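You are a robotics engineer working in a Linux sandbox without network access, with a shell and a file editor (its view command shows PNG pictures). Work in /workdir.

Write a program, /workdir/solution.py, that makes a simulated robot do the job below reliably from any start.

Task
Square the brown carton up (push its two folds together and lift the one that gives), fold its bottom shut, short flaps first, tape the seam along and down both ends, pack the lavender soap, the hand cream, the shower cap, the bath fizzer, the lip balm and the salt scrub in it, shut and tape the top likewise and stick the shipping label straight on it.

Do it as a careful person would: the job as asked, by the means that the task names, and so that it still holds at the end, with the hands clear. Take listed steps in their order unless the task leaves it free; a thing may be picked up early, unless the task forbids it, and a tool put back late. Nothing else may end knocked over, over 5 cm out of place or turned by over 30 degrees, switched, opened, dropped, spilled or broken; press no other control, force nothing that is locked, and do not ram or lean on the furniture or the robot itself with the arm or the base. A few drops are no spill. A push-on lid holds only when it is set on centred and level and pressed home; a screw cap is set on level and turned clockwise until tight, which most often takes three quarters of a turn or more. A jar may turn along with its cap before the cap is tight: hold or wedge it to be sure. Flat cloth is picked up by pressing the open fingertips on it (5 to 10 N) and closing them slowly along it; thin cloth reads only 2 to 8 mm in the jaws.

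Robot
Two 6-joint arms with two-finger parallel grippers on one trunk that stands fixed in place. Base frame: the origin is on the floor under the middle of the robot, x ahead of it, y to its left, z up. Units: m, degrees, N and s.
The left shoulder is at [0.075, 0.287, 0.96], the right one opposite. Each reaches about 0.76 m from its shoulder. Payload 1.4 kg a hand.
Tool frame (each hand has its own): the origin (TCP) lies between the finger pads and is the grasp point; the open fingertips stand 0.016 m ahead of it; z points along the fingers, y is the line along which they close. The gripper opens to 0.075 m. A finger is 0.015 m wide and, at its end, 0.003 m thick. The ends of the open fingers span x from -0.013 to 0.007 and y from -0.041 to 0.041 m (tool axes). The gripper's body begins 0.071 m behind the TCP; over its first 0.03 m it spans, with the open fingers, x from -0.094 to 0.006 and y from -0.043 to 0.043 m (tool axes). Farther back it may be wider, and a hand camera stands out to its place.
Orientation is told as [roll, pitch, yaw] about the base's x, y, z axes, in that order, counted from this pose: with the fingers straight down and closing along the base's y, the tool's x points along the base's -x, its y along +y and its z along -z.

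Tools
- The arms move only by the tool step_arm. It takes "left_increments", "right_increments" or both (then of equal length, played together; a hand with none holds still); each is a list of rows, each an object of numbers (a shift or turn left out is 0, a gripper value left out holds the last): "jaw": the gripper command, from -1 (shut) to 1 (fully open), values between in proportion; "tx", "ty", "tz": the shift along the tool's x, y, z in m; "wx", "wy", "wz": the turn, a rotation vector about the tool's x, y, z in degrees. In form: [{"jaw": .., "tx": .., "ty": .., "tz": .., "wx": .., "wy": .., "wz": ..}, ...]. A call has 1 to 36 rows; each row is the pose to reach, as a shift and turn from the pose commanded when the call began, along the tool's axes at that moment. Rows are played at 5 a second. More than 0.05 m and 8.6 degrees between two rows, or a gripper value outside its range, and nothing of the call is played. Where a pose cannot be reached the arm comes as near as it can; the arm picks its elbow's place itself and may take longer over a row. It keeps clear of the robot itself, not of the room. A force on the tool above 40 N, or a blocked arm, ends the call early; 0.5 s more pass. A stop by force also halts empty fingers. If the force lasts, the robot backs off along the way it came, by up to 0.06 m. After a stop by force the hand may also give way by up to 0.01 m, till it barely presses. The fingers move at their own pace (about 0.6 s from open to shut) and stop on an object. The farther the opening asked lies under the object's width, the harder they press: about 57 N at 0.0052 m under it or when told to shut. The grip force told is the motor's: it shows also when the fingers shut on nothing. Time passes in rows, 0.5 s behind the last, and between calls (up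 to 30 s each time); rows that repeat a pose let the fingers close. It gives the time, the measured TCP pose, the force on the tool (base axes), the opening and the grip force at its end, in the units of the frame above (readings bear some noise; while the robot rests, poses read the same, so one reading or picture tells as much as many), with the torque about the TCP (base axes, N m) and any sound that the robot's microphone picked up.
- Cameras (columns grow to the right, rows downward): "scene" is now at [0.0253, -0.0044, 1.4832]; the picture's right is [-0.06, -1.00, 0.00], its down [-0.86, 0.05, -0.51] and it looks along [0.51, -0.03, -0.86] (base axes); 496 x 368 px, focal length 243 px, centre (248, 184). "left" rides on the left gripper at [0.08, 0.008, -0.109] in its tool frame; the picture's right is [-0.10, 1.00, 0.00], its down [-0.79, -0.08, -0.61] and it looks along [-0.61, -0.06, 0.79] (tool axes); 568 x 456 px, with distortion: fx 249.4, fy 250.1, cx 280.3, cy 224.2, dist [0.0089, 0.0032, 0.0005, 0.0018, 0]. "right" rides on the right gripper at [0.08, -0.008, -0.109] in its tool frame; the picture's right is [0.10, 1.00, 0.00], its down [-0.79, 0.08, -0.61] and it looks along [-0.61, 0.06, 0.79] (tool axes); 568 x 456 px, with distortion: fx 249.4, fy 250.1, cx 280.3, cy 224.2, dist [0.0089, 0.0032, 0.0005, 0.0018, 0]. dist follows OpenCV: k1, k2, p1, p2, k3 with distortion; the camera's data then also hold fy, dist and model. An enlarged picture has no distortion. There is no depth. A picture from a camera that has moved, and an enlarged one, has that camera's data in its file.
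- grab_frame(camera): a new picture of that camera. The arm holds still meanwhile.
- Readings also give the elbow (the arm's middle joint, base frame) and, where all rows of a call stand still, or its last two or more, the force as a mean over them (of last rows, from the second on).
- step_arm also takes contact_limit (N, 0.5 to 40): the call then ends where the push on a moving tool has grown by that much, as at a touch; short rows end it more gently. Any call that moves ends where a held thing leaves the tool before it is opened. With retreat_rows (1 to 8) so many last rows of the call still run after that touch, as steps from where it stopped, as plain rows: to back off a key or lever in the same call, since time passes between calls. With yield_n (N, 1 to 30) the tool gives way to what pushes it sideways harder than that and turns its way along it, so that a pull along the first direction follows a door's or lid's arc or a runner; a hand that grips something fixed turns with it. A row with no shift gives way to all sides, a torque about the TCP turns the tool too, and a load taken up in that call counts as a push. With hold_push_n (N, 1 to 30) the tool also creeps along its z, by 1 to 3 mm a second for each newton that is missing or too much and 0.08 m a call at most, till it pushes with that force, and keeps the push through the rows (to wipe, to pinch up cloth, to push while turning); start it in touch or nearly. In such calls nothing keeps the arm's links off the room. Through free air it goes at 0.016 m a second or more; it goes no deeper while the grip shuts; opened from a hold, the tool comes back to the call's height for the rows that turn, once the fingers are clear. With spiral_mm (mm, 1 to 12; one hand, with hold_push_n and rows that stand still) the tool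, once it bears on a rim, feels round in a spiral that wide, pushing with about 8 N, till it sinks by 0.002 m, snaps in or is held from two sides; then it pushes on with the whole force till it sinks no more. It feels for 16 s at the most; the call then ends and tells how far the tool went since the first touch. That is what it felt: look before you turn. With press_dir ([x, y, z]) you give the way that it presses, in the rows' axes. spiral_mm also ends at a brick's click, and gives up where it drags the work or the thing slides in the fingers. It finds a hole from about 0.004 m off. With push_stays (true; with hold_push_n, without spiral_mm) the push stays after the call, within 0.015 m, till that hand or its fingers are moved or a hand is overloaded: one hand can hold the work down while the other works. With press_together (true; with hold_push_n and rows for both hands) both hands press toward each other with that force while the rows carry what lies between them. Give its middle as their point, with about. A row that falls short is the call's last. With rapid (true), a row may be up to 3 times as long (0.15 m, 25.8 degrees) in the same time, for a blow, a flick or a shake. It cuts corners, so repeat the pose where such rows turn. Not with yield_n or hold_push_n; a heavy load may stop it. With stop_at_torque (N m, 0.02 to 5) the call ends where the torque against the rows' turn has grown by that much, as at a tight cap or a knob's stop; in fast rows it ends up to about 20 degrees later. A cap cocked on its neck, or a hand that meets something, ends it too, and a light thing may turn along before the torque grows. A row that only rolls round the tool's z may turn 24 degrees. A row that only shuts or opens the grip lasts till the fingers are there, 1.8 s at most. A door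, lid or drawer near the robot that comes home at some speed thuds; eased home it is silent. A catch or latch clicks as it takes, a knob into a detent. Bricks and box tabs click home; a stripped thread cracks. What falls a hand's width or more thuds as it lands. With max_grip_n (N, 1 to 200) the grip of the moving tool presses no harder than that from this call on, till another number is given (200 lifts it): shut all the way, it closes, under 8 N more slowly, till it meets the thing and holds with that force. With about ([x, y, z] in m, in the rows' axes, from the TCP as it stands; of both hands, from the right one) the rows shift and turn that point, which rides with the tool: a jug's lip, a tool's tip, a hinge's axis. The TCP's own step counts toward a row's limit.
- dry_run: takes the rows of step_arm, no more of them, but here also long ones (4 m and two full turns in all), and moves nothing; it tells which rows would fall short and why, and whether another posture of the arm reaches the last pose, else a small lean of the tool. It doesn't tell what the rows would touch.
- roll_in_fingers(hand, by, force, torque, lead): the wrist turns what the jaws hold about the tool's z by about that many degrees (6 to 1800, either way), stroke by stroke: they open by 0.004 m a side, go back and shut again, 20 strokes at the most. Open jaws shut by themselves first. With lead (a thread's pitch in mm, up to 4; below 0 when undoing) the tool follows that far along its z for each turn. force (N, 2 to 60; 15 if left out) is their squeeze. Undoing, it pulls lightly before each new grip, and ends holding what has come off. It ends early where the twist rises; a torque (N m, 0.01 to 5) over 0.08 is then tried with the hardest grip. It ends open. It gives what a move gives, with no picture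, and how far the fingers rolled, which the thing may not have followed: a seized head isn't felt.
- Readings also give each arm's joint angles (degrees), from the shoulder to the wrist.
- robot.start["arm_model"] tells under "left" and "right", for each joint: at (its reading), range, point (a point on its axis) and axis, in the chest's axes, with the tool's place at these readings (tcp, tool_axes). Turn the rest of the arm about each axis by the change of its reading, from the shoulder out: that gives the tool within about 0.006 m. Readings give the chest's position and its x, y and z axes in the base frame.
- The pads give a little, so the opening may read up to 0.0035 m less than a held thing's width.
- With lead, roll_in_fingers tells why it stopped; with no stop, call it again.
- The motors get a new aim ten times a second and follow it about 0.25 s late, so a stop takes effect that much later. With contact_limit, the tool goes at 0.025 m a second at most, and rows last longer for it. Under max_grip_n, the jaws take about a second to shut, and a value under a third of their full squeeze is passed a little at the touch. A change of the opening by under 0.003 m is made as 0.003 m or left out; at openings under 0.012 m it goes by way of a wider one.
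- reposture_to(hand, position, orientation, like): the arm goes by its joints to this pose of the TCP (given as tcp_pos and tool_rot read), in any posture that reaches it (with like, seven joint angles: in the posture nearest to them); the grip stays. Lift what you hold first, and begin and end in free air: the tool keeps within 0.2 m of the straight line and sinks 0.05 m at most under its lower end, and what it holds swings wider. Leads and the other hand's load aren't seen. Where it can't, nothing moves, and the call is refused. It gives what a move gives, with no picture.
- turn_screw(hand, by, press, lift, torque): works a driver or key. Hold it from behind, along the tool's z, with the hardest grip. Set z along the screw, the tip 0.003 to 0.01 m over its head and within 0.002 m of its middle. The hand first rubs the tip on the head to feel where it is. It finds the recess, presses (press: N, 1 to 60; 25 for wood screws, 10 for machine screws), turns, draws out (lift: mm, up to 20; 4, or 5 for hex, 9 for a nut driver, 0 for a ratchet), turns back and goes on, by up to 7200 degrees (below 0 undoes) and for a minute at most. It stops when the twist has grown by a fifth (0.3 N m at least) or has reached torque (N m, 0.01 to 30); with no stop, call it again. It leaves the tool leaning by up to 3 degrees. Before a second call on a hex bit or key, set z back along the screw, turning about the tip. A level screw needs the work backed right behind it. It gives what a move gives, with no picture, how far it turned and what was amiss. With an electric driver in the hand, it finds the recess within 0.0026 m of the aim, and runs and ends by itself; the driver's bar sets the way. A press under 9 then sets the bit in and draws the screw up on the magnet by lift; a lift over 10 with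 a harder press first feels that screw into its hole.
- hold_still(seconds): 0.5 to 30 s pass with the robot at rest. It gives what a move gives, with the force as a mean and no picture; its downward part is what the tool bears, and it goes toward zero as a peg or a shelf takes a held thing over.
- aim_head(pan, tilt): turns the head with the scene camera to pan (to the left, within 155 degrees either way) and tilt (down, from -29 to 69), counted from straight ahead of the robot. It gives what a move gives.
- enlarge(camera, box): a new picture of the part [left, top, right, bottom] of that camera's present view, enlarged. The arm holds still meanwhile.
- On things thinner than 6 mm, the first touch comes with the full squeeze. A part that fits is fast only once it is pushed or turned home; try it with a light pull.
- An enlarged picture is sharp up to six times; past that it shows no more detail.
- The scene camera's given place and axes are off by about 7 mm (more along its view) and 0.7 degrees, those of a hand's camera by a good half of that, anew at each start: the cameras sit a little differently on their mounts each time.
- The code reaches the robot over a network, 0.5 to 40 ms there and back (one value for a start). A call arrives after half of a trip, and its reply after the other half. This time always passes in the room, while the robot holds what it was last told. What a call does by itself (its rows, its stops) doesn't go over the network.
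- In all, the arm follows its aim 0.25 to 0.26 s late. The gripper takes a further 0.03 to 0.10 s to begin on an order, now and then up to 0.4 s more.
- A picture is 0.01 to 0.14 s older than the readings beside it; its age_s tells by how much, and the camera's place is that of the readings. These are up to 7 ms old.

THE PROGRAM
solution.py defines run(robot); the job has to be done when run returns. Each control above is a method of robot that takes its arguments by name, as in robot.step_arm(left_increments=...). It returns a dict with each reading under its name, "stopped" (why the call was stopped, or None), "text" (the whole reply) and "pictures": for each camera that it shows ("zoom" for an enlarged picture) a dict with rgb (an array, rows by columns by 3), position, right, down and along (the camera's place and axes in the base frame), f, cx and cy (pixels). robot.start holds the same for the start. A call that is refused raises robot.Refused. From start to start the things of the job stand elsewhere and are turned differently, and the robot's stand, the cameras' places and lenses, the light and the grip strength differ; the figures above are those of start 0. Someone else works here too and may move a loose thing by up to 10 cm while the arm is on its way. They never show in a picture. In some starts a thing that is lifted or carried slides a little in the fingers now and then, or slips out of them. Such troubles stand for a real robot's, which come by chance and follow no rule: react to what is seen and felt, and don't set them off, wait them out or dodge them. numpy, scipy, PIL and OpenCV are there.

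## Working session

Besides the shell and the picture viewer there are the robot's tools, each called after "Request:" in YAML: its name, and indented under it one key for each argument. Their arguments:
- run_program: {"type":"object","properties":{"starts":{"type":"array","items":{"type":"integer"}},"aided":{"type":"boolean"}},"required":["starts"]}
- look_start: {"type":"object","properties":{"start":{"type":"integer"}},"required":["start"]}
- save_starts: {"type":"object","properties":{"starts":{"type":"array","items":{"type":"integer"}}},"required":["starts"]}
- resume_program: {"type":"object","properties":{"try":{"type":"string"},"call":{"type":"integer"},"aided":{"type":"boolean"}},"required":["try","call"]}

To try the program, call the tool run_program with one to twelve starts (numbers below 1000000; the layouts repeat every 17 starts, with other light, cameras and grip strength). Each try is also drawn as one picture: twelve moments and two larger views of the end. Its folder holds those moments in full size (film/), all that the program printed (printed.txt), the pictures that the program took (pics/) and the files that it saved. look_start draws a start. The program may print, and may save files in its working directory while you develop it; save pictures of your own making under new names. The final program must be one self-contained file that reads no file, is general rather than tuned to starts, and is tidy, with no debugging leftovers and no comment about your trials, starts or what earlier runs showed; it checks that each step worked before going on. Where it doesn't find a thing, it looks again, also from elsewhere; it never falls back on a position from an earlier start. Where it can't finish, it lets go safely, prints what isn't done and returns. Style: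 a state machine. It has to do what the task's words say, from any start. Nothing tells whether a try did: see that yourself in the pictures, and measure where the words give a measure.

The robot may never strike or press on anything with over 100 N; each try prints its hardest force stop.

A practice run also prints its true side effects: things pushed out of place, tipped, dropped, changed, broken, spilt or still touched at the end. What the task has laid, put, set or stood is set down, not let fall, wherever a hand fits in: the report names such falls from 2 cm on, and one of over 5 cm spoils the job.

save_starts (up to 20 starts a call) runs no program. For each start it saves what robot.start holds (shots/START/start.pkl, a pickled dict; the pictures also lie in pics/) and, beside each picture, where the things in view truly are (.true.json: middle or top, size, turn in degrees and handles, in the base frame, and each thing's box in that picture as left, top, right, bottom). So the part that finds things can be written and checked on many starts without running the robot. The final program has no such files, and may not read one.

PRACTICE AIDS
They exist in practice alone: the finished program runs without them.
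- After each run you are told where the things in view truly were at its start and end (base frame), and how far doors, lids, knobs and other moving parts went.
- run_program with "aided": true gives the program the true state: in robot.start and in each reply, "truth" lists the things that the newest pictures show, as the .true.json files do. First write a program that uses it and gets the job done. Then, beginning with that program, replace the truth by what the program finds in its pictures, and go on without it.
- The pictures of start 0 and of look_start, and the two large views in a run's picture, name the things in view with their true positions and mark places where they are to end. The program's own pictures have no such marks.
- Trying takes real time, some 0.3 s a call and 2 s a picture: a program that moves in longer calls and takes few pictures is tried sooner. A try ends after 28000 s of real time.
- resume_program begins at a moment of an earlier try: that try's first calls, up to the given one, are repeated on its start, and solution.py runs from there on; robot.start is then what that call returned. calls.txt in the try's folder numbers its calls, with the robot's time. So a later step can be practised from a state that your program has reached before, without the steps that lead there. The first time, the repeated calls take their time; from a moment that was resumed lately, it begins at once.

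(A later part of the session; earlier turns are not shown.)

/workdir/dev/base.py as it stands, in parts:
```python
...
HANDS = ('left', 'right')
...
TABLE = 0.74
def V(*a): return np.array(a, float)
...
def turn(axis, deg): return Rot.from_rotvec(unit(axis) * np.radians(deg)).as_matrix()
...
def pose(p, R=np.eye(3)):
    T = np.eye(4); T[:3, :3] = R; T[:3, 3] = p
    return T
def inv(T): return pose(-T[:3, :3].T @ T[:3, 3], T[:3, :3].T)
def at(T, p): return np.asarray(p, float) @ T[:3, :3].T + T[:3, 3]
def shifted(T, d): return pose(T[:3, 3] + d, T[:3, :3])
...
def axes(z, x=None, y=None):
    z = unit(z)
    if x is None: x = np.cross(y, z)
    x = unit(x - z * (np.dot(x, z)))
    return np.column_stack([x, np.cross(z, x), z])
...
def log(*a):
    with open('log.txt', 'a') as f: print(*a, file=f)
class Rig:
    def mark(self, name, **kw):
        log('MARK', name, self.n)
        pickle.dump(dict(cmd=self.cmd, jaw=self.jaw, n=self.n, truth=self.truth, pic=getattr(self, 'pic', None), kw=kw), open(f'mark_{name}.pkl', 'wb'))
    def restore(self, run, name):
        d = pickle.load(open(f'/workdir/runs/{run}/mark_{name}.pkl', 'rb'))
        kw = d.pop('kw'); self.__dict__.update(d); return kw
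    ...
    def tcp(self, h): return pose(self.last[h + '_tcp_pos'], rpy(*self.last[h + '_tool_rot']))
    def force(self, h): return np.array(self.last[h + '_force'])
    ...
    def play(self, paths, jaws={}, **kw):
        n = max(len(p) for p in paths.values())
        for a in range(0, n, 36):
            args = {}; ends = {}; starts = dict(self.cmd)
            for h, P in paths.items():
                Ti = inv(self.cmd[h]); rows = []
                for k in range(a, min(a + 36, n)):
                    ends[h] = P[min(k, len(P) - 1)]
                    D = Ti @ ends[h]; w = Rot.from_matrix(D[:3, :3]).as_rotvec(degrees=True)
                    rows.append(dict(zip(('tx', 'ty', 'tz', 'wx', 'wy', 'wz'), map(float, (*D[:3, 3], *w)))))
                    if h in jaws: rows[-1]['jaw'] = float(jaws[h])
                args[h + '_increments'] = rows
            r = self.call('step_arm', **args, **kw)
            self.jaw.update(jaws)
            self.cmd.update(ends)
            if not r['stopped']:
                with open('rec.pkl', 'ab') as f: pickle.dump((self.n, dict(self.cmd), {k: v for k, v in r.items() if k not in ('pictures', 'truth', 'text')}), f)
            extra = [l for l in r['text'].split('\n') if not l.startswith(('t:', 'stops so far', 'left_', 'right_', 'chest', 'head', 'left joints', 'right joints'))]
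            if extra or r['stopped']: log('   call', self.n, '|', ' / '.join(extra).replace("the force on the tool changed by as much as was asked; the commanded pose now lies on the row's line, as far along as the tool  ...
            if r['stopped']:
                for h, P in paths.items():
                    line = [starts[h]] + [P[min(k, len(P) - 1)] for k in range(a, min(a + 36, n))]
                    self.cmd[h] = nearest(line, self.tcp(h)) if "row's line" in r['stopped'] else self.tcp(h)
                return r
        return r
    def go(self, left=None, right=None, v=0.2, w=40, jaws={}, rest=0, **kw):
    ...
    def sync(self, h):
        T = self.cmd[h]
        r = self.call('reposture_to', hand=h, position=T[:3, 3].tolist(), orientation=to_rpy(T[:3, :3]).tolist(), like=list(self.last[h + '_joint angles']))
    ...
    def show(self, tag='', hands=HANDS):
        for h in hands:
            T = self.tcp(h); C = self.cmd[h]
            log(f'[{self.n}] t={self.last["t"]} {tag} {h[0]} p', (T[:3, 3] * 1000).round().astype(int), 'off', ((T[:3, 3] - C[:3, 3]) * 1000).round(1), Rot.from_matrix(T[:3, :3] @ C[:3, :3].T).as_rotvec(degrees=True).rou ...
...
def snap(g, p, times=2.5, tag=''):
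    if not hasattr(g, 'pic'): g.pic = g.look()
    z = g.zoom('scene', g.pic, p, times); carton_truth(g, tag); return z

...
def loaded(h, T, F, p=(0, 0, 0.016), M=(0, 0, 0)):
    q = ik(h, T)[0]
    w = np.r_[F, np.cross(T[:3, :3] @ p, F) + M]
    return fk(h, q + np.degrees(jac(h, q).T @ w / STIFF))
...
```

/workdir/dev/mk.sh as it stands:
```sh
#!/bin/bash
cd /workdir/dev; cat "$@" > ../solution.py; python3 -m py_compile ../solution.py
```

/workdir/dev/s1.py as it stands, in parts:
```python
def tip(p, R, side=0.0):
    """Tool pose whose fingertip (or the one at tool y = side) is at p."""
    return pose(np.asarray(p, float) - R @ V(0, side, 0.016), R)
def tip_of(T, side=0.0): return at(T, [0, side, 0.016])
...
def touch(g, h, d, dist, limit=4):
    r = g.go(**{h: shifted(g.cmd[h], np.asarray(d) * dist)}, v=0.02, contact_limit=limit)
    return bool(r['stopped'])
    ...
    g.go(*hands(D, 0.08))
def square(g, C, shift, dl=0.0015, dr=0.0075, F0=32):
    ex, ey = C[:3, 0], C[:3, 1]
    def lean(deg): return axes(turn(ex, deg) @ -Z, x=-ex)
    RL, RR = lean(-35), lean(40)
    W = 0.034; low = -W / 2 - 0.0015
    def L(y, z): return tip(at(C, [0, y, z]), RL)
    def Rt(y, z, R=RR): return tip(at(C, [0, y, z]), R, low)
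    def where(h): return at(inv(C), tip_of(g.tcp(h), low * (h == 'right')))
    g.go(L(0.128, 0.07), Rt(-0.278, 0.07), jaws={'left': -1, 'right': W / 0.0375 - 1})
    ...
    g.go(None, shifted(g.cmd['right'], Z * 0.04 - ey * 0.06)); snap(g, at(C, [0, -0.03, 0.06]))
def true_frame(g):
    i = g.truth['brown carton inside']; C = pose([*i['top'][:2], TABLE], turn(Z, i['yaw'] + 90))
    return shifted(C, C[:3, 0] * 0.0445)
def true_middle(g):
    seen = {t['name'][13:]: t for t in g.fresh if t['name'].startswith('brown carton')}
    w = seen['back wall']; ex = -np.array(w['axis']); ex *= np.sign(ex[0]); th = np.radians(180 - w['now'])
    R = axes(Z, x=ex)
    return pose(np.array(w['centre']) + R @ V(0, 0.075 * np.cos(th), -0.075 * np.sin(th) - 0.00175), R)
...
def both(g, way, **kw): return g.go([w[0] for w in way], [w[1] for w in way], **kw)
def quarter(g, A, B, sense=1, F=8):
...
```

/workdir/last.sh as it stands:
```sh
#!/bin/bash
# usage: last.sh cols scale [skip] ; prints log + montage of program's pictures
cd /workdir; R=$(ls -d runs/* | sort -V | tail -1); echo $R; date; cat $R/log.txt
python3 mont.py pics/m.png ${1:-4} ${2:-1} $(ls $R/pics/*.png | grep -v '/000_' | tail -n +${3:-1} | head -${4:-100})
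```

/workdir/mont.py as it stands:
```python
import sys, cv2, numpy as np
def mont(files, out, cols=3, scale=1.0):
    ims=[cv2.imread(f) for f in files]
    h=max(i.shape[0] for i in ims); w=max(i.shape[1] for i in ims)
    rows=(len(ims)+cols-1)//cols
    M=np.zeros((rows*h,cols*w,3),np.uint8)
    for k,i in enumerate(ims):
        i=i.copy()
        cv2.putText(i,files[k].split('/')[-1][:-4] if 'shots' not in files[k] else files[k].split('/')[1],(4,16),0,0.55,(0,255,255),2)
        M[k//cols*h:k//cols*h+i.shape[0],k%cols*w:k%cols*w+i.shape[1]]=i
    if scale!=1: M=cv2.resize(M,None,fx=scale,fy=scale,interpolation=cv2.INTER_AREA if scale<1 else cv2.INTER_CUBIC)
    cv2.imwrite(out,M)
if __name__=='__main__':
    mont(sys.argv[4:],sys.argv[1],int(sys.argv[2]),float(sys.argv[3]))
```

```bash
cd /workdir; ./last.sh 4 0.75 2
```

```text
runs/018_start11
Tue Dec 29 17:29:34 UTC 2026
   call 6 | stopped in row 4 (left hand): CONTACT
   call 7 | stopped in row 5 (right hand): CONTACT
[7] t=14.5 pressed l p [406 234 766] off [-0.7 -0.7 -0.1] [-0.4 -0.2 -0.1] F [-1.   0.9  1. ] w 0.0
[7] t=14.5 pressed r p [451  13 771] off [ 1.3  0.3 -0. ] [-0.1 -0.1  0.1] F [1.5 1.7 1.2] w 0.0
[8] t=17.5 dragged l p [356 223 764] off [12.6 -1.8  2.6] [-1.4 -2.9  0.5] F [3.4 2.6 7.4] w 0.0
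[8] t=17.5 dragged r p [363  -4 770] off [19.8 10.4  8.9] [ 3.  -4.2 -0.2] F [ 5.2 -0.9  6.8] w 0.0
    bB=0.0 bT=0.0 bw=178.0 inside:[0.322, 0.134, 0.818]y-88t lB=0.0 lT=0.0 lw=2.0 rB=-0.0 rw=2.0
MARK dragged 11
[0.3665 0.1356 0.74  ] [0. 0. 2.]
   call 14 | stopped in row 5 (left hand): CONTACT
   call 15 | stopped in row 6 (right hand): CONTACT
table {'left': np.float64(0.0010096244590070969), 'right': np.float64(0.0008518652504923008)}
in [-0.0015  0.1109  0.0013] [ 0.0007 -0.2571  0.0075] [1.1 5.5 3. ] [-1.8 -1.7  2.1]
(2, 32) [-0.0024  0.1049  0.003 ] [ 0.0027 -0.2512  0.0119] [-0.9 22.3  1.5] [  0.7 -22.7   0.8]
    bB=0.0 bT=0.0 bw=177.3 inside:[0.324, 0.132, 0.819]y-88t lB=0.0 lT=0.0 lw=2.7 rB=-0.0 rw=2.7
(10, 22) [-0.0021  0.1063  0.0026] [ 0.0041 -0.2513  0.03  ] [ 0.1 15.4  1.3] [  2.7 -16.    0.6]
    :[0.369, 0.134, 0.742]y-87t0 bT=0.0 bw=170.2 inside:[0.324, 0.132, 0.819]y-87t lB=0.0 lT=0.0 lw=9.8 rB=-0.0 rw=9.8
   call 25 | stopped in row 13 (left hand): the force on the tool passed its limit at 48 N (the readings are from after the stop); the commanded pose is now the measured one
(70, 3, 3, 0.8) [-0.0001  0.11    0.0001] [ 0.001  -0.2373  0.1188] [1.2 2.5 9.5] [0.5 0.4 0.7]
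    bw=178.0 fB=0.2 fT=0.3 inside:[0.323, 0.131, 0.821]y-88t lB=0.1 lT=0.1 lw=2.0 rB=0.3 rw=2.0
   call 27 | stopped in row 4 (left hand): the force on the tool passed its limit at 40 N (the readings are from after the stop); the commanded pose is now the measured one
(102, 2, 8, 1) [0.0009 0.1025 0.001 ] [ 0.002  -0.2266  0.125 ] [0.8 1.1 2. ] [-0.6 -0.3  0.5]
    bw=178.0 fB=0.2 fT=0.3 inside:[0.323, 0.126, 0.818]y-88t lB=0.1 lT=0.1 lw=2.0 rB=0.3 rw=2.0
(135, 0, 8, 1) [-0.0008 -0.0796  0.0989] [-2.7 -2.1 -1.3]
    bB=-0.3 bT=-0.3 bw=178.0 fB=0.2 fT=0.3 inside:[0.323, 0.126, 0.818]y-88t lT=0.1 lw=2.0 rw=2.0
(78, 0, 0, 1, 0.006) [ 0.0013 -0.2087  0.1539] [3.3 0.9 0.1]
    bB=-0.3 bT=-0.3 bw=178.0 inside:[0.323, 0.126, 0.818]y-88t lB=0.1 lw=2.0 rB=0.3 rw=2.0
    bB=-0.3 bT=-0.3 bw=178.0 inside:[0.323, 0.126, 0.818]y-88t lT=0.1 lw=2.0 rB=0.3 rw=2.0
MARK sq 35
[[ 0.9996 -0.03    0.      0.3698]
 [ 0.03    0.9996  0.      0.0519]
 [-0.      0.      1.      0.7466]
 [ 0.      0.      0.      1.    ]]
[35] t=48.1 before sync l p [359 364 904] off [-0.3 -1.4 -1.1] [-0.5  0.1  0.1] F [-0.4  0.5 -1. ] w 0.0
[35] t=48.1 before sync r p [ 376 -130  957] off [ 0.3 -1.8 -3. ] [-0.5  0.5 -0.3] F [ 1.6  0.  -1.1] w 0.034
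[37] t=49.6 after l p [359 364 904] off [-0.  -0.5 -1. ] [-0.3  0.1  0.2] F [-0.5 -0.1  0. ] w 0.0
[37] t=49.6 after r p [ 377 -130  958] off [ 1.2 -1.1 -2.1] [-0.5  0.3 -0.2] F [-0.3 -0.4 -1.4] w 0.034
   call 39 | stopped in row 3 (left hand): the force on the tool passed its limit at 52 N (the readings are from after the stop); the commanded pose is now the measured one
   call 40 | stopped in row 8 (left hand): the force on the tool passed its limit at 43 N (the readings are from after the stop); the commanded pose is now the measured one
[40] t=55.3 clasp l p [374 213 834] off [0. 0. 0.] [0. 0. 0.] F [-2.6  1.3 10.1] w 0.0529
[40] t=55.3 clasp r p [ 378 -103  818] off [0. 0. 0.] [0. 0. 0.] F [ 0.   0.  -1.9] w 0.0599
    bT=-0.3 bw=178.0 fT=0.3 inside:[0.323, 0.126, 0.818]y-88t lB=0.1 lT=0.1 lw=2.0 rB=0.3 rw=2.0
[42] t=61.0 turned l p [394 146 909] off [ 7.8  1.2 -7. ] [-0.5  3.6  1.6] F [-0.6  0.1  1.1] w 0.0537
[42] t=61.0 turned r p [ 388 -105  912] off [ 1.8 -0.4 -4.3] [-0.3  1.4  0.2] F [-2.9  1.1  0.5] w 0.0599
    bT=-0.3 bw=178.0 fT=0.3 inside:[0.323, 0.126, 0.818]y-88t lB=0.1 lT=0.1 lw=2.0 rB=0.3 rw=2.0
[44] t=62.8 down l p [391 146 870] off [ 4.1  0.9 -6.5] [-0.4  4.3  1.5] F [-2.2  0.   1.5] w 0.0537
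[44] t=62.8 down r p [ 387 -106  873] off [ 0.2 -0.6 -3.9] [-0.2  1.8  0.1] F [-2.1  0.7  0.8] w 0.0599
    bT=-0.3 bw=178.0 fT=0.3 inside:[0.323, 0.126, 0.818]y-88t lB=0.1 lT=0.1 lw=2.0 rB=0.3 rw=2.0
    bw=178.0 fB=0.2 fT=0.3 inside:[0.323, 0.126, 0.818]y-88t lB=0.1 lT=0.1 lw=2.0 rB=0.3 rw=2.0
MARK stood 47
```

View /workdir/pics/m.png

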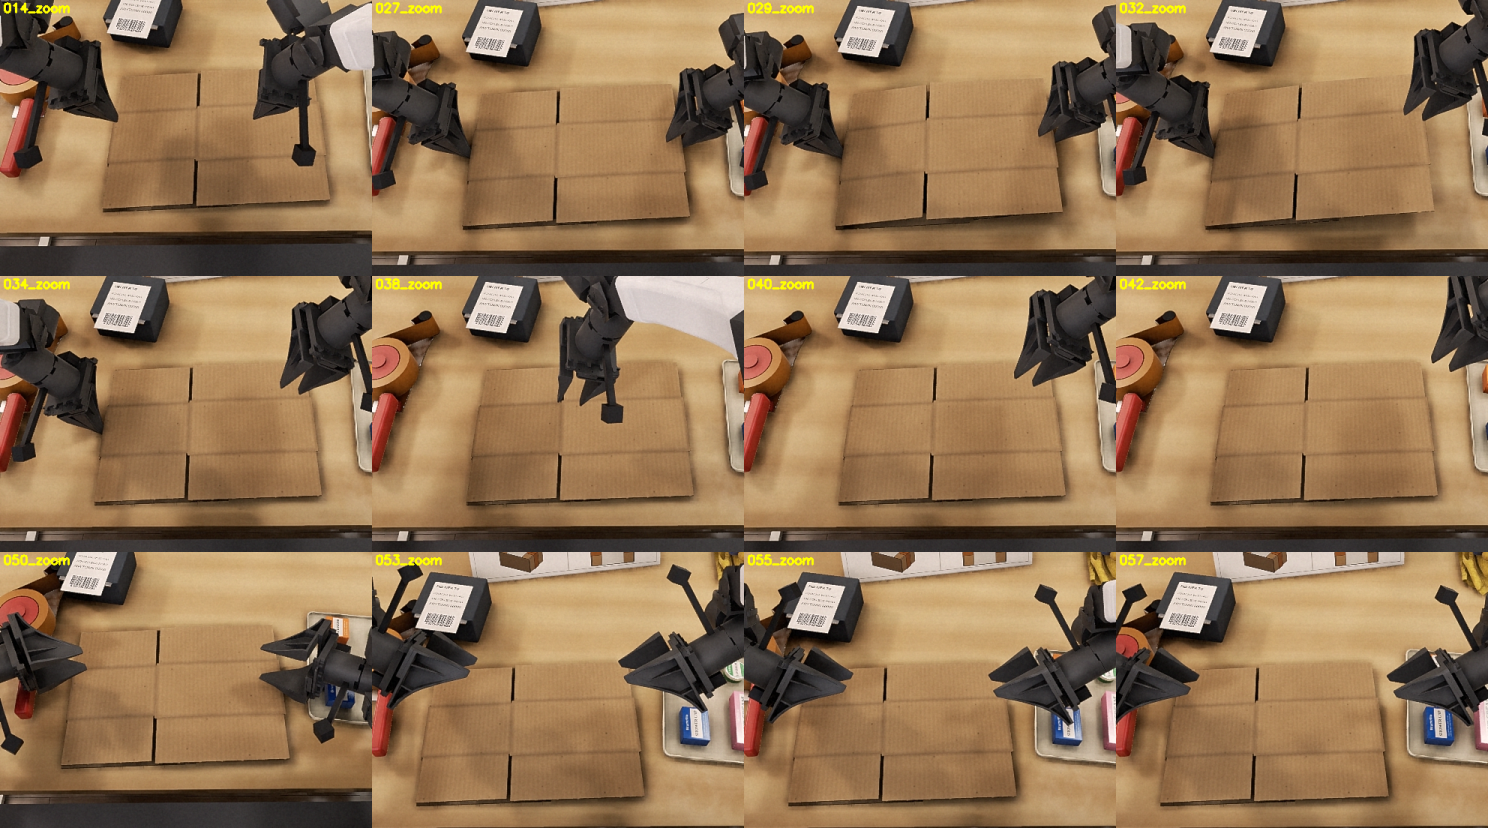

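```bash
cd /workdir/dev
cat > e12.py <<'EOF'
def run(robot):
    g=Rig(robot); kw=g.restore('015_start11','sq')
    g.cmd['right']=shifted(g.tcp('right'),V(0,-0.03,0.02)); g.sync('right'); g.sync('left')
    A=pose([0.4015,0.117,TABLE+0.077],turn(Z,7)); B=pose([0.38,0.02,TABLE+0.126])
    quarter(g,A,B); g.mark('stood')
EOF
./mk.sh base.py s1.py e12.py
```

```text
(no output)
```

Request:
resume_program:
  try: "015_start11"
  call: 38
  aided: true

```text
start 11: the program crashed; ended at 49 s after 2 calls; force stops 0; side effects: none; picture: runs/019_start11/film.png
truly, at the start (base frame, m): lavender soap middle [0.336, -0.424, 0.758], turned -1.0 degrees; brown carton inside top [0.382, 0.14, 0.818], turned -79.0 degrees; hand cream middle [0.356, -0.34, 0.759], turned -7.0 degrees; shower cap middle [0.342, -0.254, 0.757], turned -1.0 degrees; bath fizzer middle [0.457, -0.262, 0.762], turned -7.0 degrees; lip balm middle [0.459, -0.347, 0.754], turned -4.0 degrees; salt scrub middle [0.441, -0.428, 0.762], turned -4.0 degrees; shipping label middle [0.589, 0.221, 0.815], turned -99.0 degrees; brown carton front bottom flap middle [0.339, 0.132, 0.742], turned to 0.0 degrees (shut 90.0, open 0.0); brown carton back bottom flap middle [0.367, -0.015, 0.751], turned to 0.0 degrees (shut 90.0, open 0.0); brown carton left bottom flap middle [0.336, 0.167, 0.748], turned to 0.0 degrees (shut 90.0, open 0.0); brown carton right bottom flap middle [0.377, -0.049, 0.744], turned to -0.0 degrees (shut 90.0, open 0.0); gift tray middle [0.391, -0.342, 0.745], turned -4.0 degrees; brown carton back wall middle [0.454, 0.001, 0.751], turned to 178.0 degrees (shut 90.0, open 0.0); brown carton left wall middle [0.419, 0.183, 0.748], turned to 2.0 degrees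 (shut 90.0, open 0.0); brown carton right wall middle [0.461, -0.034, 0.744], turned to 2.0 degrees (shut 90.0, open 0.0)
truly, at the end (base frame, m): brown carton middle [0.399, 0.135, 0.742], turned -83.0 degrees; lavender soap middle [0.336, -0.424, 0.758], turned -1.0 degrees; hand cream middle [0.356, -0.34, 0.759], turned -7.0 degrees; shower cap middle [0.342, -0.254, 0.757], turned -1.0 degrees; bath fizzer middle [0.457, -0.262, 0.762], turned -7.0 degrees; lip balm middle [0.459, -0.347, 0.754], turned -4.0 degrees; salt scrub middle [0.441, -0.428, 0.762], turned -4.0 degrees; shipping label middle [0.589, 0.221, 0.815], turned -99.0 degrees; brown carton right wall middle [0.415, 0.006, 0.816], turned to 75.9 degrees (shut 90.0, open 0.0); brown carton right bottom flap middle [0.331, -0.004, 0.816], turned to -0.0 degrees (shut 90.0, open 0.0); brown carton right top flap middle [0.499, 0.016, 0.816], turned to -0.0 degrees (shut 90.0, open 0.0); brown carton back wall middle [0.404, 0.099, 0.891], turned to 104.1 degrees (shut 90.0, open 0.0); red tape gun middle [0.442, 0.41, 0.769], turned 1.0 degrees; brown carton back bottom flap middle [0.316, 0.089, 0.891], turned to 0.0 degrees (shut 90.0, open 0.0); brown carton back top flap middle [0.492, 0.11, 0.891], turned to 0.0 degrees (shut 90.0, open 0.0); brown carton left wall middle [0.388, 0.228, 0.817], turned to 75.9 degrees (shut 90.0, open 0.0)
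truly, parts that move: brown carton front bottom flap turns from 90 (shut) to 0 (open) degrees: 0 at the start, 0 to 0 on the way, 0 at the end; brown carton back bottom flap turns from 90 (shut) to 0 (open) degrees: 0 at the start, 0 to 0 on the way, 0 at the end; brown carton left bottom flap turns from 90 (shut) to 0 (open) degrees: 0 at the start, 0 to 0 on the way, 0 at the end; brown carton right bottom flap turns from 90 (shut) to 0 (open) degrees: -0 at the start, -0 to -0 on the way, -0 at the end; brown carton back wall turns from 90 (shut) to 0 (open) degrees: 178 at the start, 104.1 to 178 on the way, 104.1 at the end; brown carton left wall turns from 90 (shut) to 0 (open) degrees: 2 at the start, 2 to 75.9 on the way, 75.9 at the end; brown carton right wall turns from 90 (shut) to 0 (open) degrees: 2 at the start, 2 to 75.9 on the way, 75.9 at the end; brown carton right top flap turns from 90 (shut) to 0 (open) degrees: -0 at the start, -0 to -0 on the way, -0 at the end
Traceback (most recent call last):
  File "solution.py", line 291, in run
    g.cmd['right']=shifted(g.tcp('right'),V(0,-0.03,0.02)); g.sync('right'); g.sync('left')
                                                                             ~~~~~~^^^^^^^^
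  File "solution.py", line 145, in sync
    r = self.call('reposture_to', hand=h, position=T[:3, 3].tolist(), orientation=to_rpy(T[:3, :3]).tolist(), like=list(self.last[h + '_joint angles']))
  File "solution.py", line 91, in call
    r = getattr(self.robot, name)(**kw); self.n += 1
Refused: it found no way there; nothing moved
```

```bash
cd /workdir; ./last.sh 4 0.75 1
```

```text
runs/019_start11
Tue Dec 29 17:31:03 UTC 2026cat: runs/019_start11/log.txt: No such file or directory
```

View /workdir/pics/m.png

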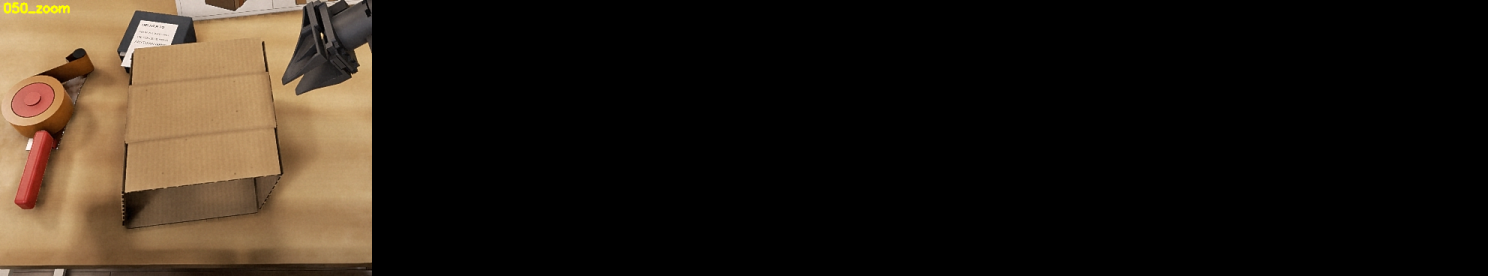

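```bash
cd /workdir/dev
python3 - <<'EOF'
s=open('base.py').read()
s=s.replace("""else self.tcp(h)
                return r""","""else self.tcp(h)
                if 'passed its limit' in r['stopped']: self.show('FORCE'); raise SystemExit
                return r""")
open('base.py','w').write(s)
s=open('s1.py').read()
a=s.index('def square'); b=s.index('def true_frame')
s=s[:a]+'''def lean(C, deg): return axes(turn(C[:3, 0], deg) @ -Z, x=-C[:3, 0])
def corner(th):
    t = np.radians(th)
    return V(0, -0.11 - 0.15 * np.cos(t), 0.0035 + 0.15 * np.sin(t))
def square(g, C, shift, F0=30):
    ex, ey = C[:3, 0], C[:3, 1]
    def L(y, z): return tip(at(C, [0, y, z]), lean(C, -35))
    def Rt(y, z, deg=5): return tip(at(C, [0, y, z]), lean(C, deg))
    def where(h): return at(inv(C), tip_of(g.tcp(h)))
    g.go(L(0.128, 0.07), Rt(-0.28, 0.07), jaws={'left': -1, 'right': -1})
    g.go(L(0.128, 0.012), Rt(-0.28, 0.012), v=0.1)
    z0 = {}
    for h in HANDS:
        touch(g, h, -Z, 0.025); z0[h] = where(h)[2]
    log('table', z0)
    zl, zr = z0['left'] + 0.0015, z0['right'] + 0.004
    cl, cr = zl, zr
    g.go(L(0.125, cl + 0.006), Rt(-0.277, cr + 0.006), v=0.05)
    for k in range(3):
        g.go(L(0.125 - 0.004 * k, cl), Rt(-0.277 + 0.004 * k, cr), v=0.05)
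        cl += 0.7 * (zl - where('left')[2]); cr += 0.7 * (zr - where('right')[2])
    g.go(L(0.108, cl), Rt(-0.26, cr), v=0.03, rest=1); log('in', where('left'), where('right'), g.force('left'), g.force('right'))
    def stage(th, F, part=0, up=0):
        deg = np.interp(th, [10, 45], [5, 40]); y = shift * part
        p = corner(th) + turn(X, min(deg - 17, 90 - th)) @ V(0, -np.interp(th, [0, 60], [0.002, 0.006]), -np.interp(th, [10, 60], [0.005, 0.014]))
        A = L(0.11 + y + up * 0.4, cl + up); B = Rt(p[1] + y, p[2] + cr - 0.004, deg)
        return loaded('left', A, -ey * F - Z * F * 0.05), loaded('right', B, ey * F)
    for seq in (((2, F0),), ((5, F0), (9, F0 * 0.9), (15, 18)), ((25, 10), (40, 6), (55, 4), (70, 3, 0, 0.004), (85, 3, 0, 0.01)), ((92, 3, 1, 0.01), (102, 3, 1, 0.01)), ((90, 0, 1, 0.01), (70, 0, 1, 0.01), (50, 0, 1, 0.01), (35, 0, 1, 0.01))):
        both(g, [stage(*s) for s in seq], v=0.06, rest=1); log(seq[-1], where('left'), where('right'), g.force('left'), g.force('right'))
        snap(g, at(C, [0, -0.03, 0.06]))
    g.go(shifted(g.cmd['left'], ey * 0.02), shifted(g.cmd['right'], -ey * 0.04)); snap(g, at(C, [0, -0.03, 0.06]))
def fork(C, th, W=0.04):
    t = np.radians(th); R = lean(C, min(50, 90 - th / 2)); b = turn(C[:3, 0], 90 - th / 2) @ -Z
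    depth = min(W / 2 / np.tan(t / 2) - 0.0035 / np.sin(t / 2), 0.022)
    return tip(at(C, corner(th)) + R[:, 2] * depth, R)
def overbend(g, C, th0):
    ey = C[:3, 1]; A = tip(at(C, [0, 0.116, 0.01]), lean(C, -35))
    F = fork(C, th0)
    g.go(shifted(A, ey * 0.012), shifted(F, -F[:3, 2] * 0.05), jaws={'right': 0.04 / 0.0375 - 1})
    g.go(A, F, v=0.06); snap(g, at(C, [0, -0.03, 0.06]))
    def stage(th, H, N): return loaded('right', fork(C, th), ey * H - Z * N)
    g.go(None, [stage(t, 3, np.interp(t, [70, 100], [0, 7])) for t in np.linspace(th0 + 8, 102, 6)], v=0.08, rest=1); g.show('102'); snap(g, at(C, [0, -0.03, 0.06]))
    g.go([shifted(A, ey * 0.05 + Z * 0.03), shifted(A, ey * 0.12 + Z * 0.13)], v=0.12)
    g.go(None, [stage(t, 0, 7) for t in (110, 120, 128, 135)], v=0.06, rest=1); g.show('135'); snap(g, at(C, [0, -0.03, 0.06]))
    g.go(None, [stage(t, 0, n) for t, n in ((125, 4), (112, 4), (100, 3), (90, 0), (80, -4))], v=0.06); g.show('80')
    g.go(None, shifted(g.cmd['right'], Z * 0.04 - ey * 0.06)); snap(g, at(C, [0, -0.03, 0.06]))
def true_base(g):
    M = true_middle(g); th = np.radians(180 - g.truth['brown carton back wall']['now'])
    p = at(M, [0, 0.075 * np.cos(th), 0]); p[2] = TABLE
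    return pose(p, M[:3, :3]), np.degrees(th)
'''+s[b:]
open('s1.py','w').write(s)
EOF
cat > e10.py <<'EOF'
def run(robot):
    g=Rig(robot); g.restore('018_start11','dragged')
    C=true_frame(g)
    square(g,C,-0.07); g.mark('open')
    C,th=true_base(g); log(C[:3,3],th)
    overbend(g,C,th); g.mark('sq')
    A=true_middle(g); log(A)
    quarter(g,A,pose([0.38,0.02,TABLE+0.126])); g.mark('stood')
EOF
./mk.sh base.py s1.py e10.py
```

```text
(no output)
```

Request:
resume_program:
  try: "018_start11"
  call: 11
  aided: true

```text
start 11: the program ran to its end; ended at 51 s after 25 calls; force stops 1, the hardest at 50 N; side effects: pc carton right is still touched; pc carton back is still touched; pc carton left is still touched; picture: runs/020_start11/film.png
truly, at the start (base frame, m): lavender soap middle [0.336, -0.424, 0.758], turned -1.0 degrees; brown carton inside top [0.382, 0.14, 0.818], turned -79.0 degrees; hand cream middle [0.356, -0.34, 0.759], turned -7.0 degrees; shower cap middle [0.342, -0.254, 0.757], turned -1.0 degrees; bath fizzer middle [0.457, -0.262, 0.762], turned -7.0 degrees; lip balm middle [0.459, -0.347, 0.754], turned -4.0 degrees; salt scrub middle [0.441, -0.428, 0.762], turned -4.0 degrees; shipping label middle [0.589, 0.221, 0.815], turned -99.0 degrees; brown carton front bottom flap middle [0.339, 0.132, 0.742], turned to 0.0 degrees (shut 90.0, open 0.0); brown carton back bottom flap middle [0.367, -0.015, 0.751], turned to 0.0 degrees (shut 90.0, open 0.0); brown carton left bottom flap middle [0.336, 0.167, 0.748], turned to 0.0 degrees (shut 90.0, open 0.0); brown carton right bottom flap middle [0.377, -0.049, 0.744], turned to -0.0 degrees (shut 90.0, open 0.0); gift tray middle [0.391, -0.342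, 0.745], turned -4.0 degrees; brown carton back wall middle [0.454, 0.001, 0.751], turned to 178.0 degrees (shut 90.0, open 0.0); brown carton left wall middle [0.419, 0.183, 0.748], turned to 2.0 degrees (shut 90.0, open 0.0); brown carton right wall middle [0.461, -0.034, 0.744], turned to 2.0 degrees (shut 90.0, open 0.0)
truly, at the end (base frame, m): brown carton middle [0.366, 0.109, 0.769], turned -88.0 degrees; lavender soap middle [0.336, -0.424, 0.758], turned -1.0 degrees; brown carton inside top [0.321, 0.126, 0.843], turned -88.0 degrees; hand cream middle [0.356, -0.34, 0.759], turned -7.0 degrees; shower cap middle [0.342, -0.254, 0.757], turned -1.0 degrees; bath fizzer middle [0.457, -0.262, 0.762], turned -7.0 degrees; lip balm middle [0.459, -0.347, 0.754], turned -4.0 degrees; salt scrub middle [0.441, -0.428, 0.762], turned -4.0 degrees; shipping label middle [0.589, 0.221, 0.815], turned -99.0 degrees; brown carton right wall middle [0.372, -0.051, 0.85], turned to 31.7 degrees (shut 90.0, open 0.0); brown carton left wall middle [0.364, 0.165, 0.798], turned to 31.7 degrees (shut 90.0, open 0.0); brown carton back wall middle [0.37, 0.006, 0.88], turned to 148.4 degrees (shut 90.0, open 0.0); brown carton right bottom flap middle [0.287, -0.054, 0.85], turned to -0.0 degrees (shut 90.0, open 0.0); brown carton left bottom flap middle [0.279, 0.162, 0.798], turned to 0.0 degrees (shut 90.0, open 0.0); brown carton left top flap middle [0.449, 0.168, 0.798], turned to 0.0 degrees (shut 90.0, open 0.0); brown carton back top flap middle [0.458, 0.009, 0.88], turned to 0.0 degrees (shut 90.0, open 0.0)
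truly, parts that move: brown carton front bottom flap turns from 90 (shut) to 0 (open) degrees: 0 at the start, 0 to 0 on the way, 0 at the end; brown carton back bottom flap turns from 90 (shut) to 0 (open) degrees: 0 at the start, 0 to 0 on the way, 0 at the end; brown carton left bottom flap turns from 90 (shut) to 0 (open) degrees: 0 at the start, 0 to 0 on the way, 0 at the end; brown carton right bottom flap turns from 90 (shut) to 0 (open) degrees: -0 at the start, -0 to -0 on the way, -0 at the end; brown carton back wall turns from 90 (shut) to 0 (open) degrees: 178 at the start, 124.1 to 178 on the way, 148.4 at the end; brown carton left wall turns from 90 (shut) to 0 (open) degrees: 2 at the start, 2 to 55.9 on the way, 31.7 at the end; brown carton right wall turns from 90 (shut) to 0 (open) degrees: 2 at the start, 2 to 55.9 on the way, 31.7 at the end; brown carton back top flap turns from 90 (shut) to 0 (open) degrees: 0 at the start, 0 to 0 on the way, 0 at the end
```

```bash
cd /workdir; ./last.sh 4 0.75 2
```

```text
runs/020_start11
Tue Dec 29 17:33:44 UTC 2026
   call 14 | stopped in row 5 (left hand): CONTACT
   call 15 | stopped in row 6 (right hand): CONTACT
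table {'left': np.float64(0.0009257015399585233), 'right': np.float64(-0.00013901806292371255)}
in [-0.0018  0.1103  0.0014] [ 0.0025 -0.2603  0.0031] [ 0.   0.7 -0.1] [-2.5 -1.1 -0.2]
(2, 30) [-0.002   0.1045  0.0048] [ 0.0055 -0.251   0.0062] [-0.5 20.5  0.7] [  1.  -20.2   0.2]
    bB=0.0 bT=0.0 bw=177.5 inside:[0.324, 0.132, 0.818]y-88t lB=0.0 lT=0.0 lw=2.5 rB=-0.0 rw=2.5
(15, 18) [-0.0017  0.1061  0.0038] [ 0.0069 -0.2519  0.0362] [-2.6 10.6  1. ] [  3.5 -10.1  -0.1]
    :[0.369, 0.133, 0.743]y-88t1 bT=0.0 bw=167.8 inside:[0.325, 0.132, 0.82]y-88t lB=0.0 lT=0.0 lw=12.2 rB=-0.0 rw=12.2
(85, 3, 0, 0.01) [-0.001   0.1144  0.0095] [ 0.0017 -0.1242  0.1417] [ 0.3  1.5 -2.7] [-2.2 -3.6  1.5]
    :[0.368, 0.142, 0.784]y-88t18 bw=131.7 inside:[0.322, 0.165, 0.857]y-88t lB=0.0 lT=0.0 lw=48.3 rB=-0.0 rT=0.1 rw=48.3
(102, 3, 1, 0.01) [-0.0008  0.0531  0.0047] [ 0.0027 -0.1609  0.1363] [ 0.4  5.  -3.5] [-0.8 -5.6  2.1]
    bT=0.0 bw=124.1 inside:[0.326, 0.113, 0.858]y-88t lB=0.0 lT=0.0 lw=55.9 rB=-0.0 rT=0.2 rw=55.9
(35, 0, 1, 0.01) [-0.0015  0.0461  0.0103] [ 0.003  -0.3038  0.0794] [-0.5  0.1 -0.6] [-1.6  0.1  0.4]
    :[0.37, 0.073, 0.742]y-88t0 bT=0.0 bw=161.4 inside:[0.325, 0.072, 0.818]y-88t lB=0.0 lT=0.0 lw=18.6 rB=-0.0 rw=18.6
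    :[0.37, 0.073, 0.742]y-88t0 bw=161.4 inside:[0.325, 0.072, 0.818]y-88t lB=0.0 lT=0.0 lw=18.6 rB=-0.0 rw=18.6
MARK open 32
[0.3693 0.0731 0.74  ] 18.599999999999994
    :[0.369, 0.074, 0.742]y-88t0 bT=0.0 bw=162.4 inside:[0.325, 0.072, 0.818]y-88t lB=0.0 lT=0.0 lw=17.6 rB=-0.0 rw=17.6
   call 36 | stopped in row 16 (right hand): the force on the tool passed its limit at 50 N (the readings are from after the stop); the commanded pose is now the measured one
[36] t=50.6 FORCE l p [360 223 761] off [-4.6 24.9 -1.9] [6.9 1.2 0.2] F [1.3 9.1 9.9] w 0.0
[36] t=50.6 FORCE r p [372 -59 893] off [0. 0. 0.] [0. 0. 0.] F [ 1.2 -7.7  4.6] w 0.0408
```

View /workdir/pics/m.png

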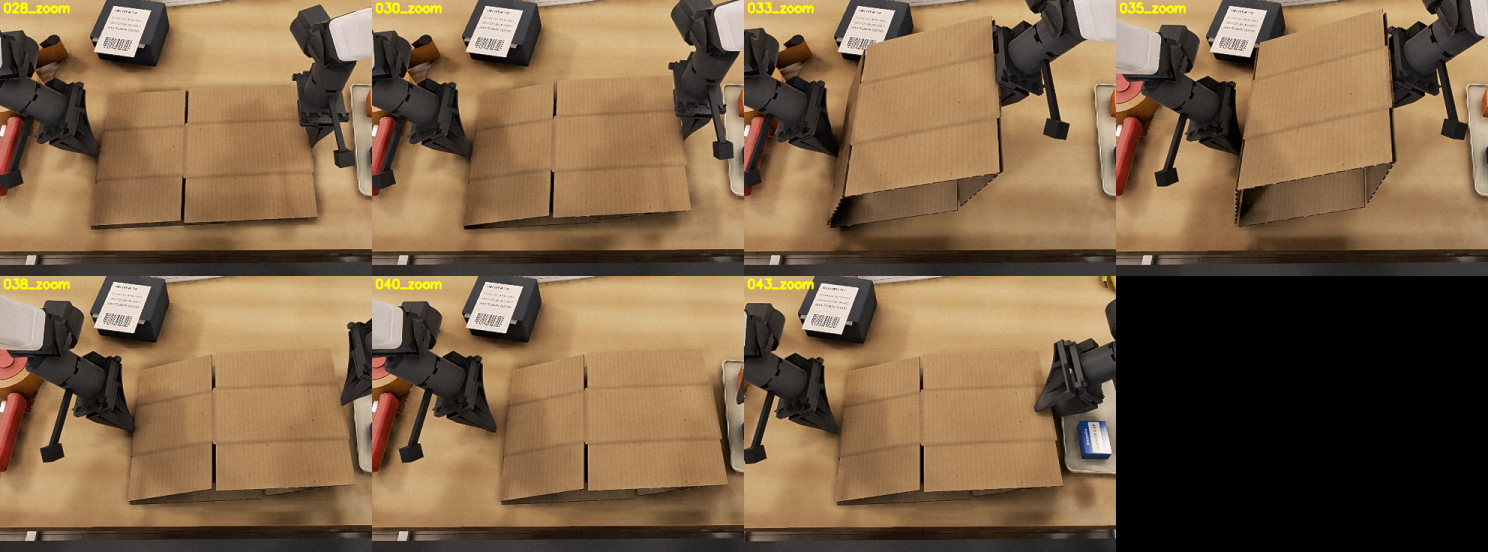

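```bash
cd /workdir/dev; python3 - <<'EOF'
s=open('s1.py').read()
a=s.index('    def stage(th, F, part=0, up=0)'); b=s.index('def true_base')
s=s[:a]+'''    def stage(th, F, part=0, up=0, back=0):
        y = shift * part; t = np.radians(th)
        under = np.interp(th, [10, 50, 105, 135], [0.005, 0.012, 0.012, 0.026])
        p = corner(th) + turn(X, min(-12, 90 - th)) @ V(0, -np.interp(th, [0, 60], [0.002, 0.006]), -under)
        A = tip(at(C, [0, 0.11 + y + up * 0.4 + back, cl + up]), lean(C, -35 - 25 * part)); B = Rt(p[1] + y, p[2] + cr - 0.004)
        return loaded('left', A, -ey * F - Z * F * 0.05), loaded('right', B, ey * F - Z * np.interp(th, [5, 90, 135], [0, 3, 4]))
    for seq in (((2, F0),), ((5, F0), (9, F0 * 0.9), (15, 20)), ((25, 14), (40, 10), (55, 7), (70, 6, 0, 0.002), (85, 5, 0, 0.012)), ((92, 5, 0.5, 0.015), (100, 4, 1, 0.015)), ((110, 4, 1, 0.015, 0.003), (118, 3, 1, 0.015, 0.006)), ((126, 2, 1, 0.015, 0.015), (136, 1, 1, 0.015, 0.03))):
        both(g, [stage(*s) for s in seq], v=0.06, rest=1); log(seq[-1], where('left'), where('right'), g.force('left'), g.force('right'))
        snap(g, at(C, [0, -0.03, 0.06]))
    g.go(None, [stage(t, 0, 1)[1] for t in (122, 110, 97, 85, 70)], v=0.08)
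    g.go(shifted(g.cmd['left'], ey * 0.02 + Z * 0.08), shifted(g.cmd['right'], -ey * 0.04)); snap(g, at(C, [0, -0.03, 0.06]))
'''+s[b:]
open('s1.py','w').write(s)
EOF
cat > e10.py <<'EOF'
def run(robot):
    g=Rig(robot); g.restore('018_start11','dragged')
    C=true_frame(g)
    square(g,C,-0.07); g.mark('sq')
    A=true_middle(g); log(A)
    if abs(g.truth['brown carton back wall']['now']-90)<25:
        quarter(g,A,pose([0.38,0.02,TABLE+0.126])); g.mark('stood')
EOF
./mk.sh base.py s1.py e10.py
```

```text
(no output)
```

Request:
resume_program:
  try: "018_start11"
  call: 11
  aided: true

```text
start 11: the program ran to its end; ended at 47 s after 24 calls; force stops 0; side effects: none; picture: runs/021_start11/film.png
truly, at the start (base frame, m): lavender soap middle [0.336, -0.424, 0.758], turned -1.0 degrees; brown carton inside top [0.382, 0.14, 0.818], turned -79.0 degrees; hand cream middle [0.356, -0.34, 0.759], turned -7.0 degrees; shower cap middle [0.342, -0.254, 0.757], turned -1.0 degrees; bath fizzer middle [0.457, -0.262, 0.762], turned -7.0 degrees; lip balm middle [0.459, -0.347, 0.754], turned -4.0 degrees; salt scrub middle [0.441, -0.428, 0.762], turned -4.0 degrees; shipping label middle [0.589, 0.221, 0.815], turned -99.0 degrees; brown carton front bottom flap middle [0.339, 0.132, 0.742], turned to 0.0 degrees (shut 90.0, open 0.0); brown carton back bottom flap middle [0.367, -0.015, 0.751], turned to 0.0 degrees (shut 90.0, open 0.0); brown carton left bottom flap middle [0.336, 0.167, 0.748], turned to 0.0 degrees (shut 90.0, open 0.0); brown carton right bottom flap middle [0.377, -0.049, 0.744], turned to -0.0 degrees (shut 90.0, open 0.0); gift tray middle [0.391, -0.342, 0.745], turned -4.0 degrees; brown carton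 back wall middle [0.454, 0.001, 0.751], turned to 178.0 degrees (shut 90.0, open 0.0); brown carton left wall middle [0.419, 0.183, 0.748], turned to 2.0 degrees (shut 90.0, open 0.0); brown carton right wall middle [0.461, -0.034, 0.744], turned to 2.0 degrees (shut 90.0, open 0.0)
truly, at the end (base frame, m): brown carton middle [0.372, 0.097, 0.742], turned -88.0 degrees; lavender soap middle [0.336, -0.424, 0.758], turned -1.0 degrees; brown carton inside top [0.328, 0.095, 0.818], turned -88.0 degrees; hand cream middle [0.356, -0.34, 0.759], turned -7.0 degrees; shower cap middle [0.342, -0.254, 0.757], turned -1.0 degrees; bath fizzer middle [0.457, -0.262, 0.762], turned -7.0 degrees; lip balm middle [0.459, -0.347, 0.754], turned -4.0 degrees; salt scrub middle [0.441, -0.428, 0.762], turned -4.0 degrees; shipping label middle [0.589, 0.221, 0.815], turned -99.0 degrees; brown carton left wall middle [0.37, 0.173, 0.811], turned to 61.9 degrees (shut 90.0, open 0.0); brown carton left bottom flap middle [0.285, 0.17, 0.811], turned to 0.0 degrees (shut 90.0, open 0.0); brown carton left top flap middle [0.455, 0.176, 0.811], turned to 0.0 degrees (shut 90.0, open 0.0); brown carton right wall middle [0.377, -0.05, 0.809], turned to 61.9 degrees (shut 90.0, open 0.0); brown carton right bottom flap middle [0.292, -0.053, 0.809], turned to -0.0 degrees (shut 90.0, open 0.0); brown carton right top flap middle [0.462, -0.047, 0.809], turned to -0.0 degrees (shut 90.0, open 0.0); brown carton back wall middle [0.375, 0.027, 0.878], turned to 118.1 degrees (shut 90.0, open 0.0)
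truly, parts that move: brown carton front bottom flap turns from 90 (shut) to 0 (open) degrees: 0 at the start, 0 to 0 on the way, 0 at the end; brown carton back bottom flap turns from 90 (shut) to 0 (open) degrees: 0 at the start, 0 to 0 on the way, 0 at the end; brown carton left bottom flap turns from 90 (shut) to 0 (open) degrees: 0 at the start, 0 to 0 on the way, 0 at the end; brown carton right bottom flap turns from 90 (shut) to 0 (open) degrees: -0 at the start, -0 to -0 on the way, -0 at the end; brown carton back wall turns from 90 (shut) to 0 (open) degrees: 178 at the start, 57.1 to 178 on the way, 118.1 at the end; brown carton left wall turns from 90 (shut) to 0 (open) degrees: 2 at the start, 2 to 122.9 on the way, 61.9 at the end; brown carton right wall turns from 90 (shut) to 0 (open) degrees: 2 at the start, 2 to 122.9 on the way, 61.9 at the end; brown carton back top flap turns from 90 (shut) to 0 (open) degrees: 0 at the start, 0 to 0 on the way, 0 at the end
```

```bash
cd /workdir; ./last.sh 4 0.75 2
```

```text
runs/021_start11
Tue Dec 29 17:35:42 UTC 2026
   call 14 | stopped in row 5 (left hand): CONTACT
   call 15 | stopped in row 6 (right hand): CONTACT
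table {'left': np.float64(0.0009257015399585233), 'right': np.float64(-0.00013901806292371255)}
in [-0.0016  0.1105  0.0015] [ 0.0027 -0.2595  0.0031] [ 1.4  1.6 -0.4] [-2.4 -1.  -0.2]
(2, 30) [-0.003   0.1048  0.0047] [ 0.0056 -0.2507  0.0066] [ 1.4 21.7  3.8] [  0.1 -20.1   0.1]
    :[0.368, 0.134, 0.742]y-88t0 bB=0.0 bT=0.0 bw=177.3 fT=0.0 inside:[0.324, 0.133, 0.818]y-88t lB=0.0 lT=0.0 lw=2.7
(15, 20) [-0.0026  0.1061  0.0038] [ 0.0075 -0.2495  0.0363] [-1.3 13.8  2. ] [  1.4 -14.4  -0.2]
    :[0.369, 0.134, 0.742]y-87t0 bB=0.0 bT=0.0 bw=165.9 inside:[0.325, 0.132, 0.818]y-87t lB=0.0 lT=0.0 lw=14.1 rB=-0.0
(85, 5, 0, 0.012) [-0.0016  0.114   0.013 ] [ 0.0063 -0.1247  0.1411] [ 2.3  2.5 -2. ] [-2.9 -4.8  0.4]
    :[0.37, 0.138, 0.749]y-87t3 bT=0.0 bw=93.8 inside:[0.326, 0.131, 0.825]y-87t lB=0.0 lT=0.0 lw=86.2 rB=-0.0 rw=86.2
(100, 4, 1, 0.015) [-0.0012  0.0475  0.0136] [ 0.0034 -0.1569  0.137 ] [-1.9  1.2  0.5] [3.1 0.9 0.4]
    :[0.371, 0.073, 0.748]y-88t3 bT=0.0 bw=80.6 inside:[0.327, 0.067, 0.825]y-88t lB=0.0 lT=0.0 lw=99.4 rB=-0.0 rw=99.4
(118, 3, 1, 0.015, 0.006) [-0.0005  0.0538  0.0146] [ 0.0034 -0.1205  0.1212] [-2.  -0.2  0.1] [-2.5 -3.7  0.3]
    :[0.372, 0.078, 0.749]y-88t4 bw=65.2 inside:[0.328, 0.071, 0.826]y-88t lB=0.0 lT=0.0 lw=114.8 rB=-0.0 rT=-0.0 rw=114.8
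(136, 1, 1, 0.015, 0.03) [0.0005 0.0778 0.0144] [ 0.0027 -0.0974  0.0911] [-1.7 -0.5  0.1] [0.7 0.  3.1]
    :[0.372, 0.094, 0.746]y-88t2 bw=57.1 inside:[0.328, 0.09, 0.822]y-88t lB=0.0 lT=0.0 lw=122.9 rB=-0.0 rT=-0.0 rw=122.9
    :[0.372, 0.097, 0.742]y-88t0 bw=118.1 inside:[0.328, 0.095, 0.818]y-88t lB=0.0 lT=0.0 lw=61.9 rB=-0.0 rT=-0.0 rw=61.9
MARK sq 35
[[ 0.9996 -0.03    0.      0.3739]
 [ 0.03    0.9996  0.      0.0623]
 [-0.      0.      1.      0.8101]
 [ 0.      0.      0.      1.    ]]
```

View /workdir/pics/m.png

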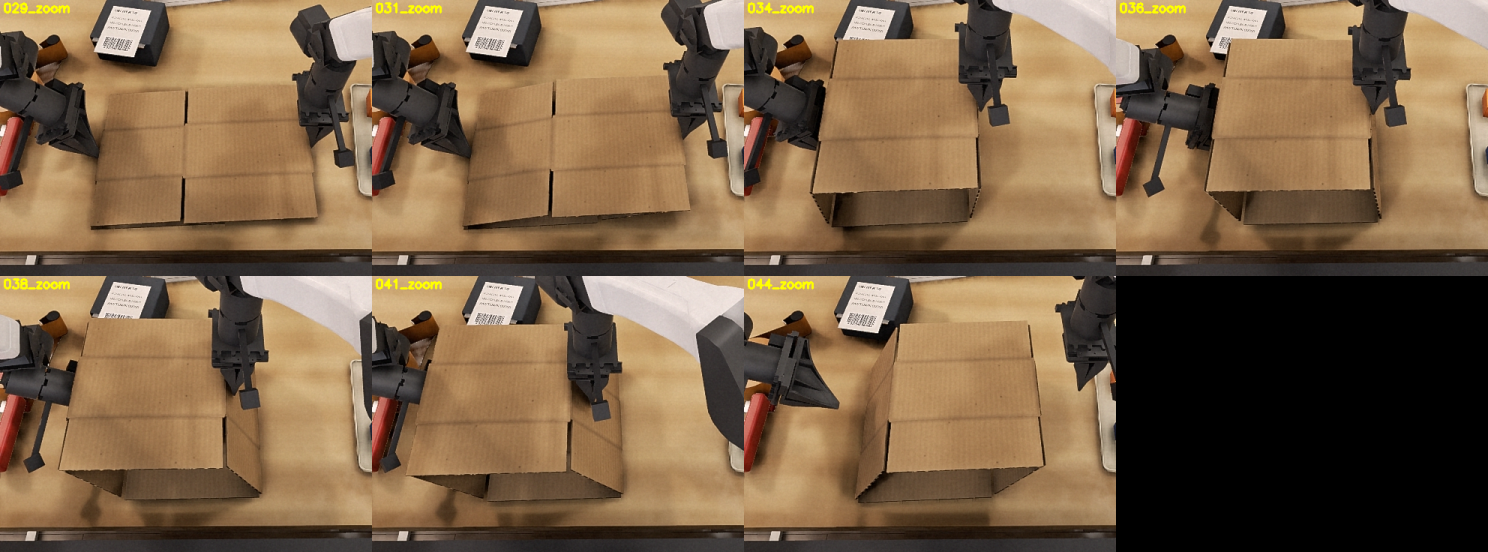

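```bash
cd /workdir/dev
cat > e12.py <<'EOF'
def run(robot):
    g=Rig(robot); kw=g.restore('021_start11','sq'); snap(g,V(0.37,0.05,0.8))
    A=true_middle(g)
    quarter(g,A,pose([0.38,0.02,TABLE+0.126]),F=10); g.mark('stood')
EOF
./mk.sh base.py s1.py e12.py
```

```text
(no output)
```

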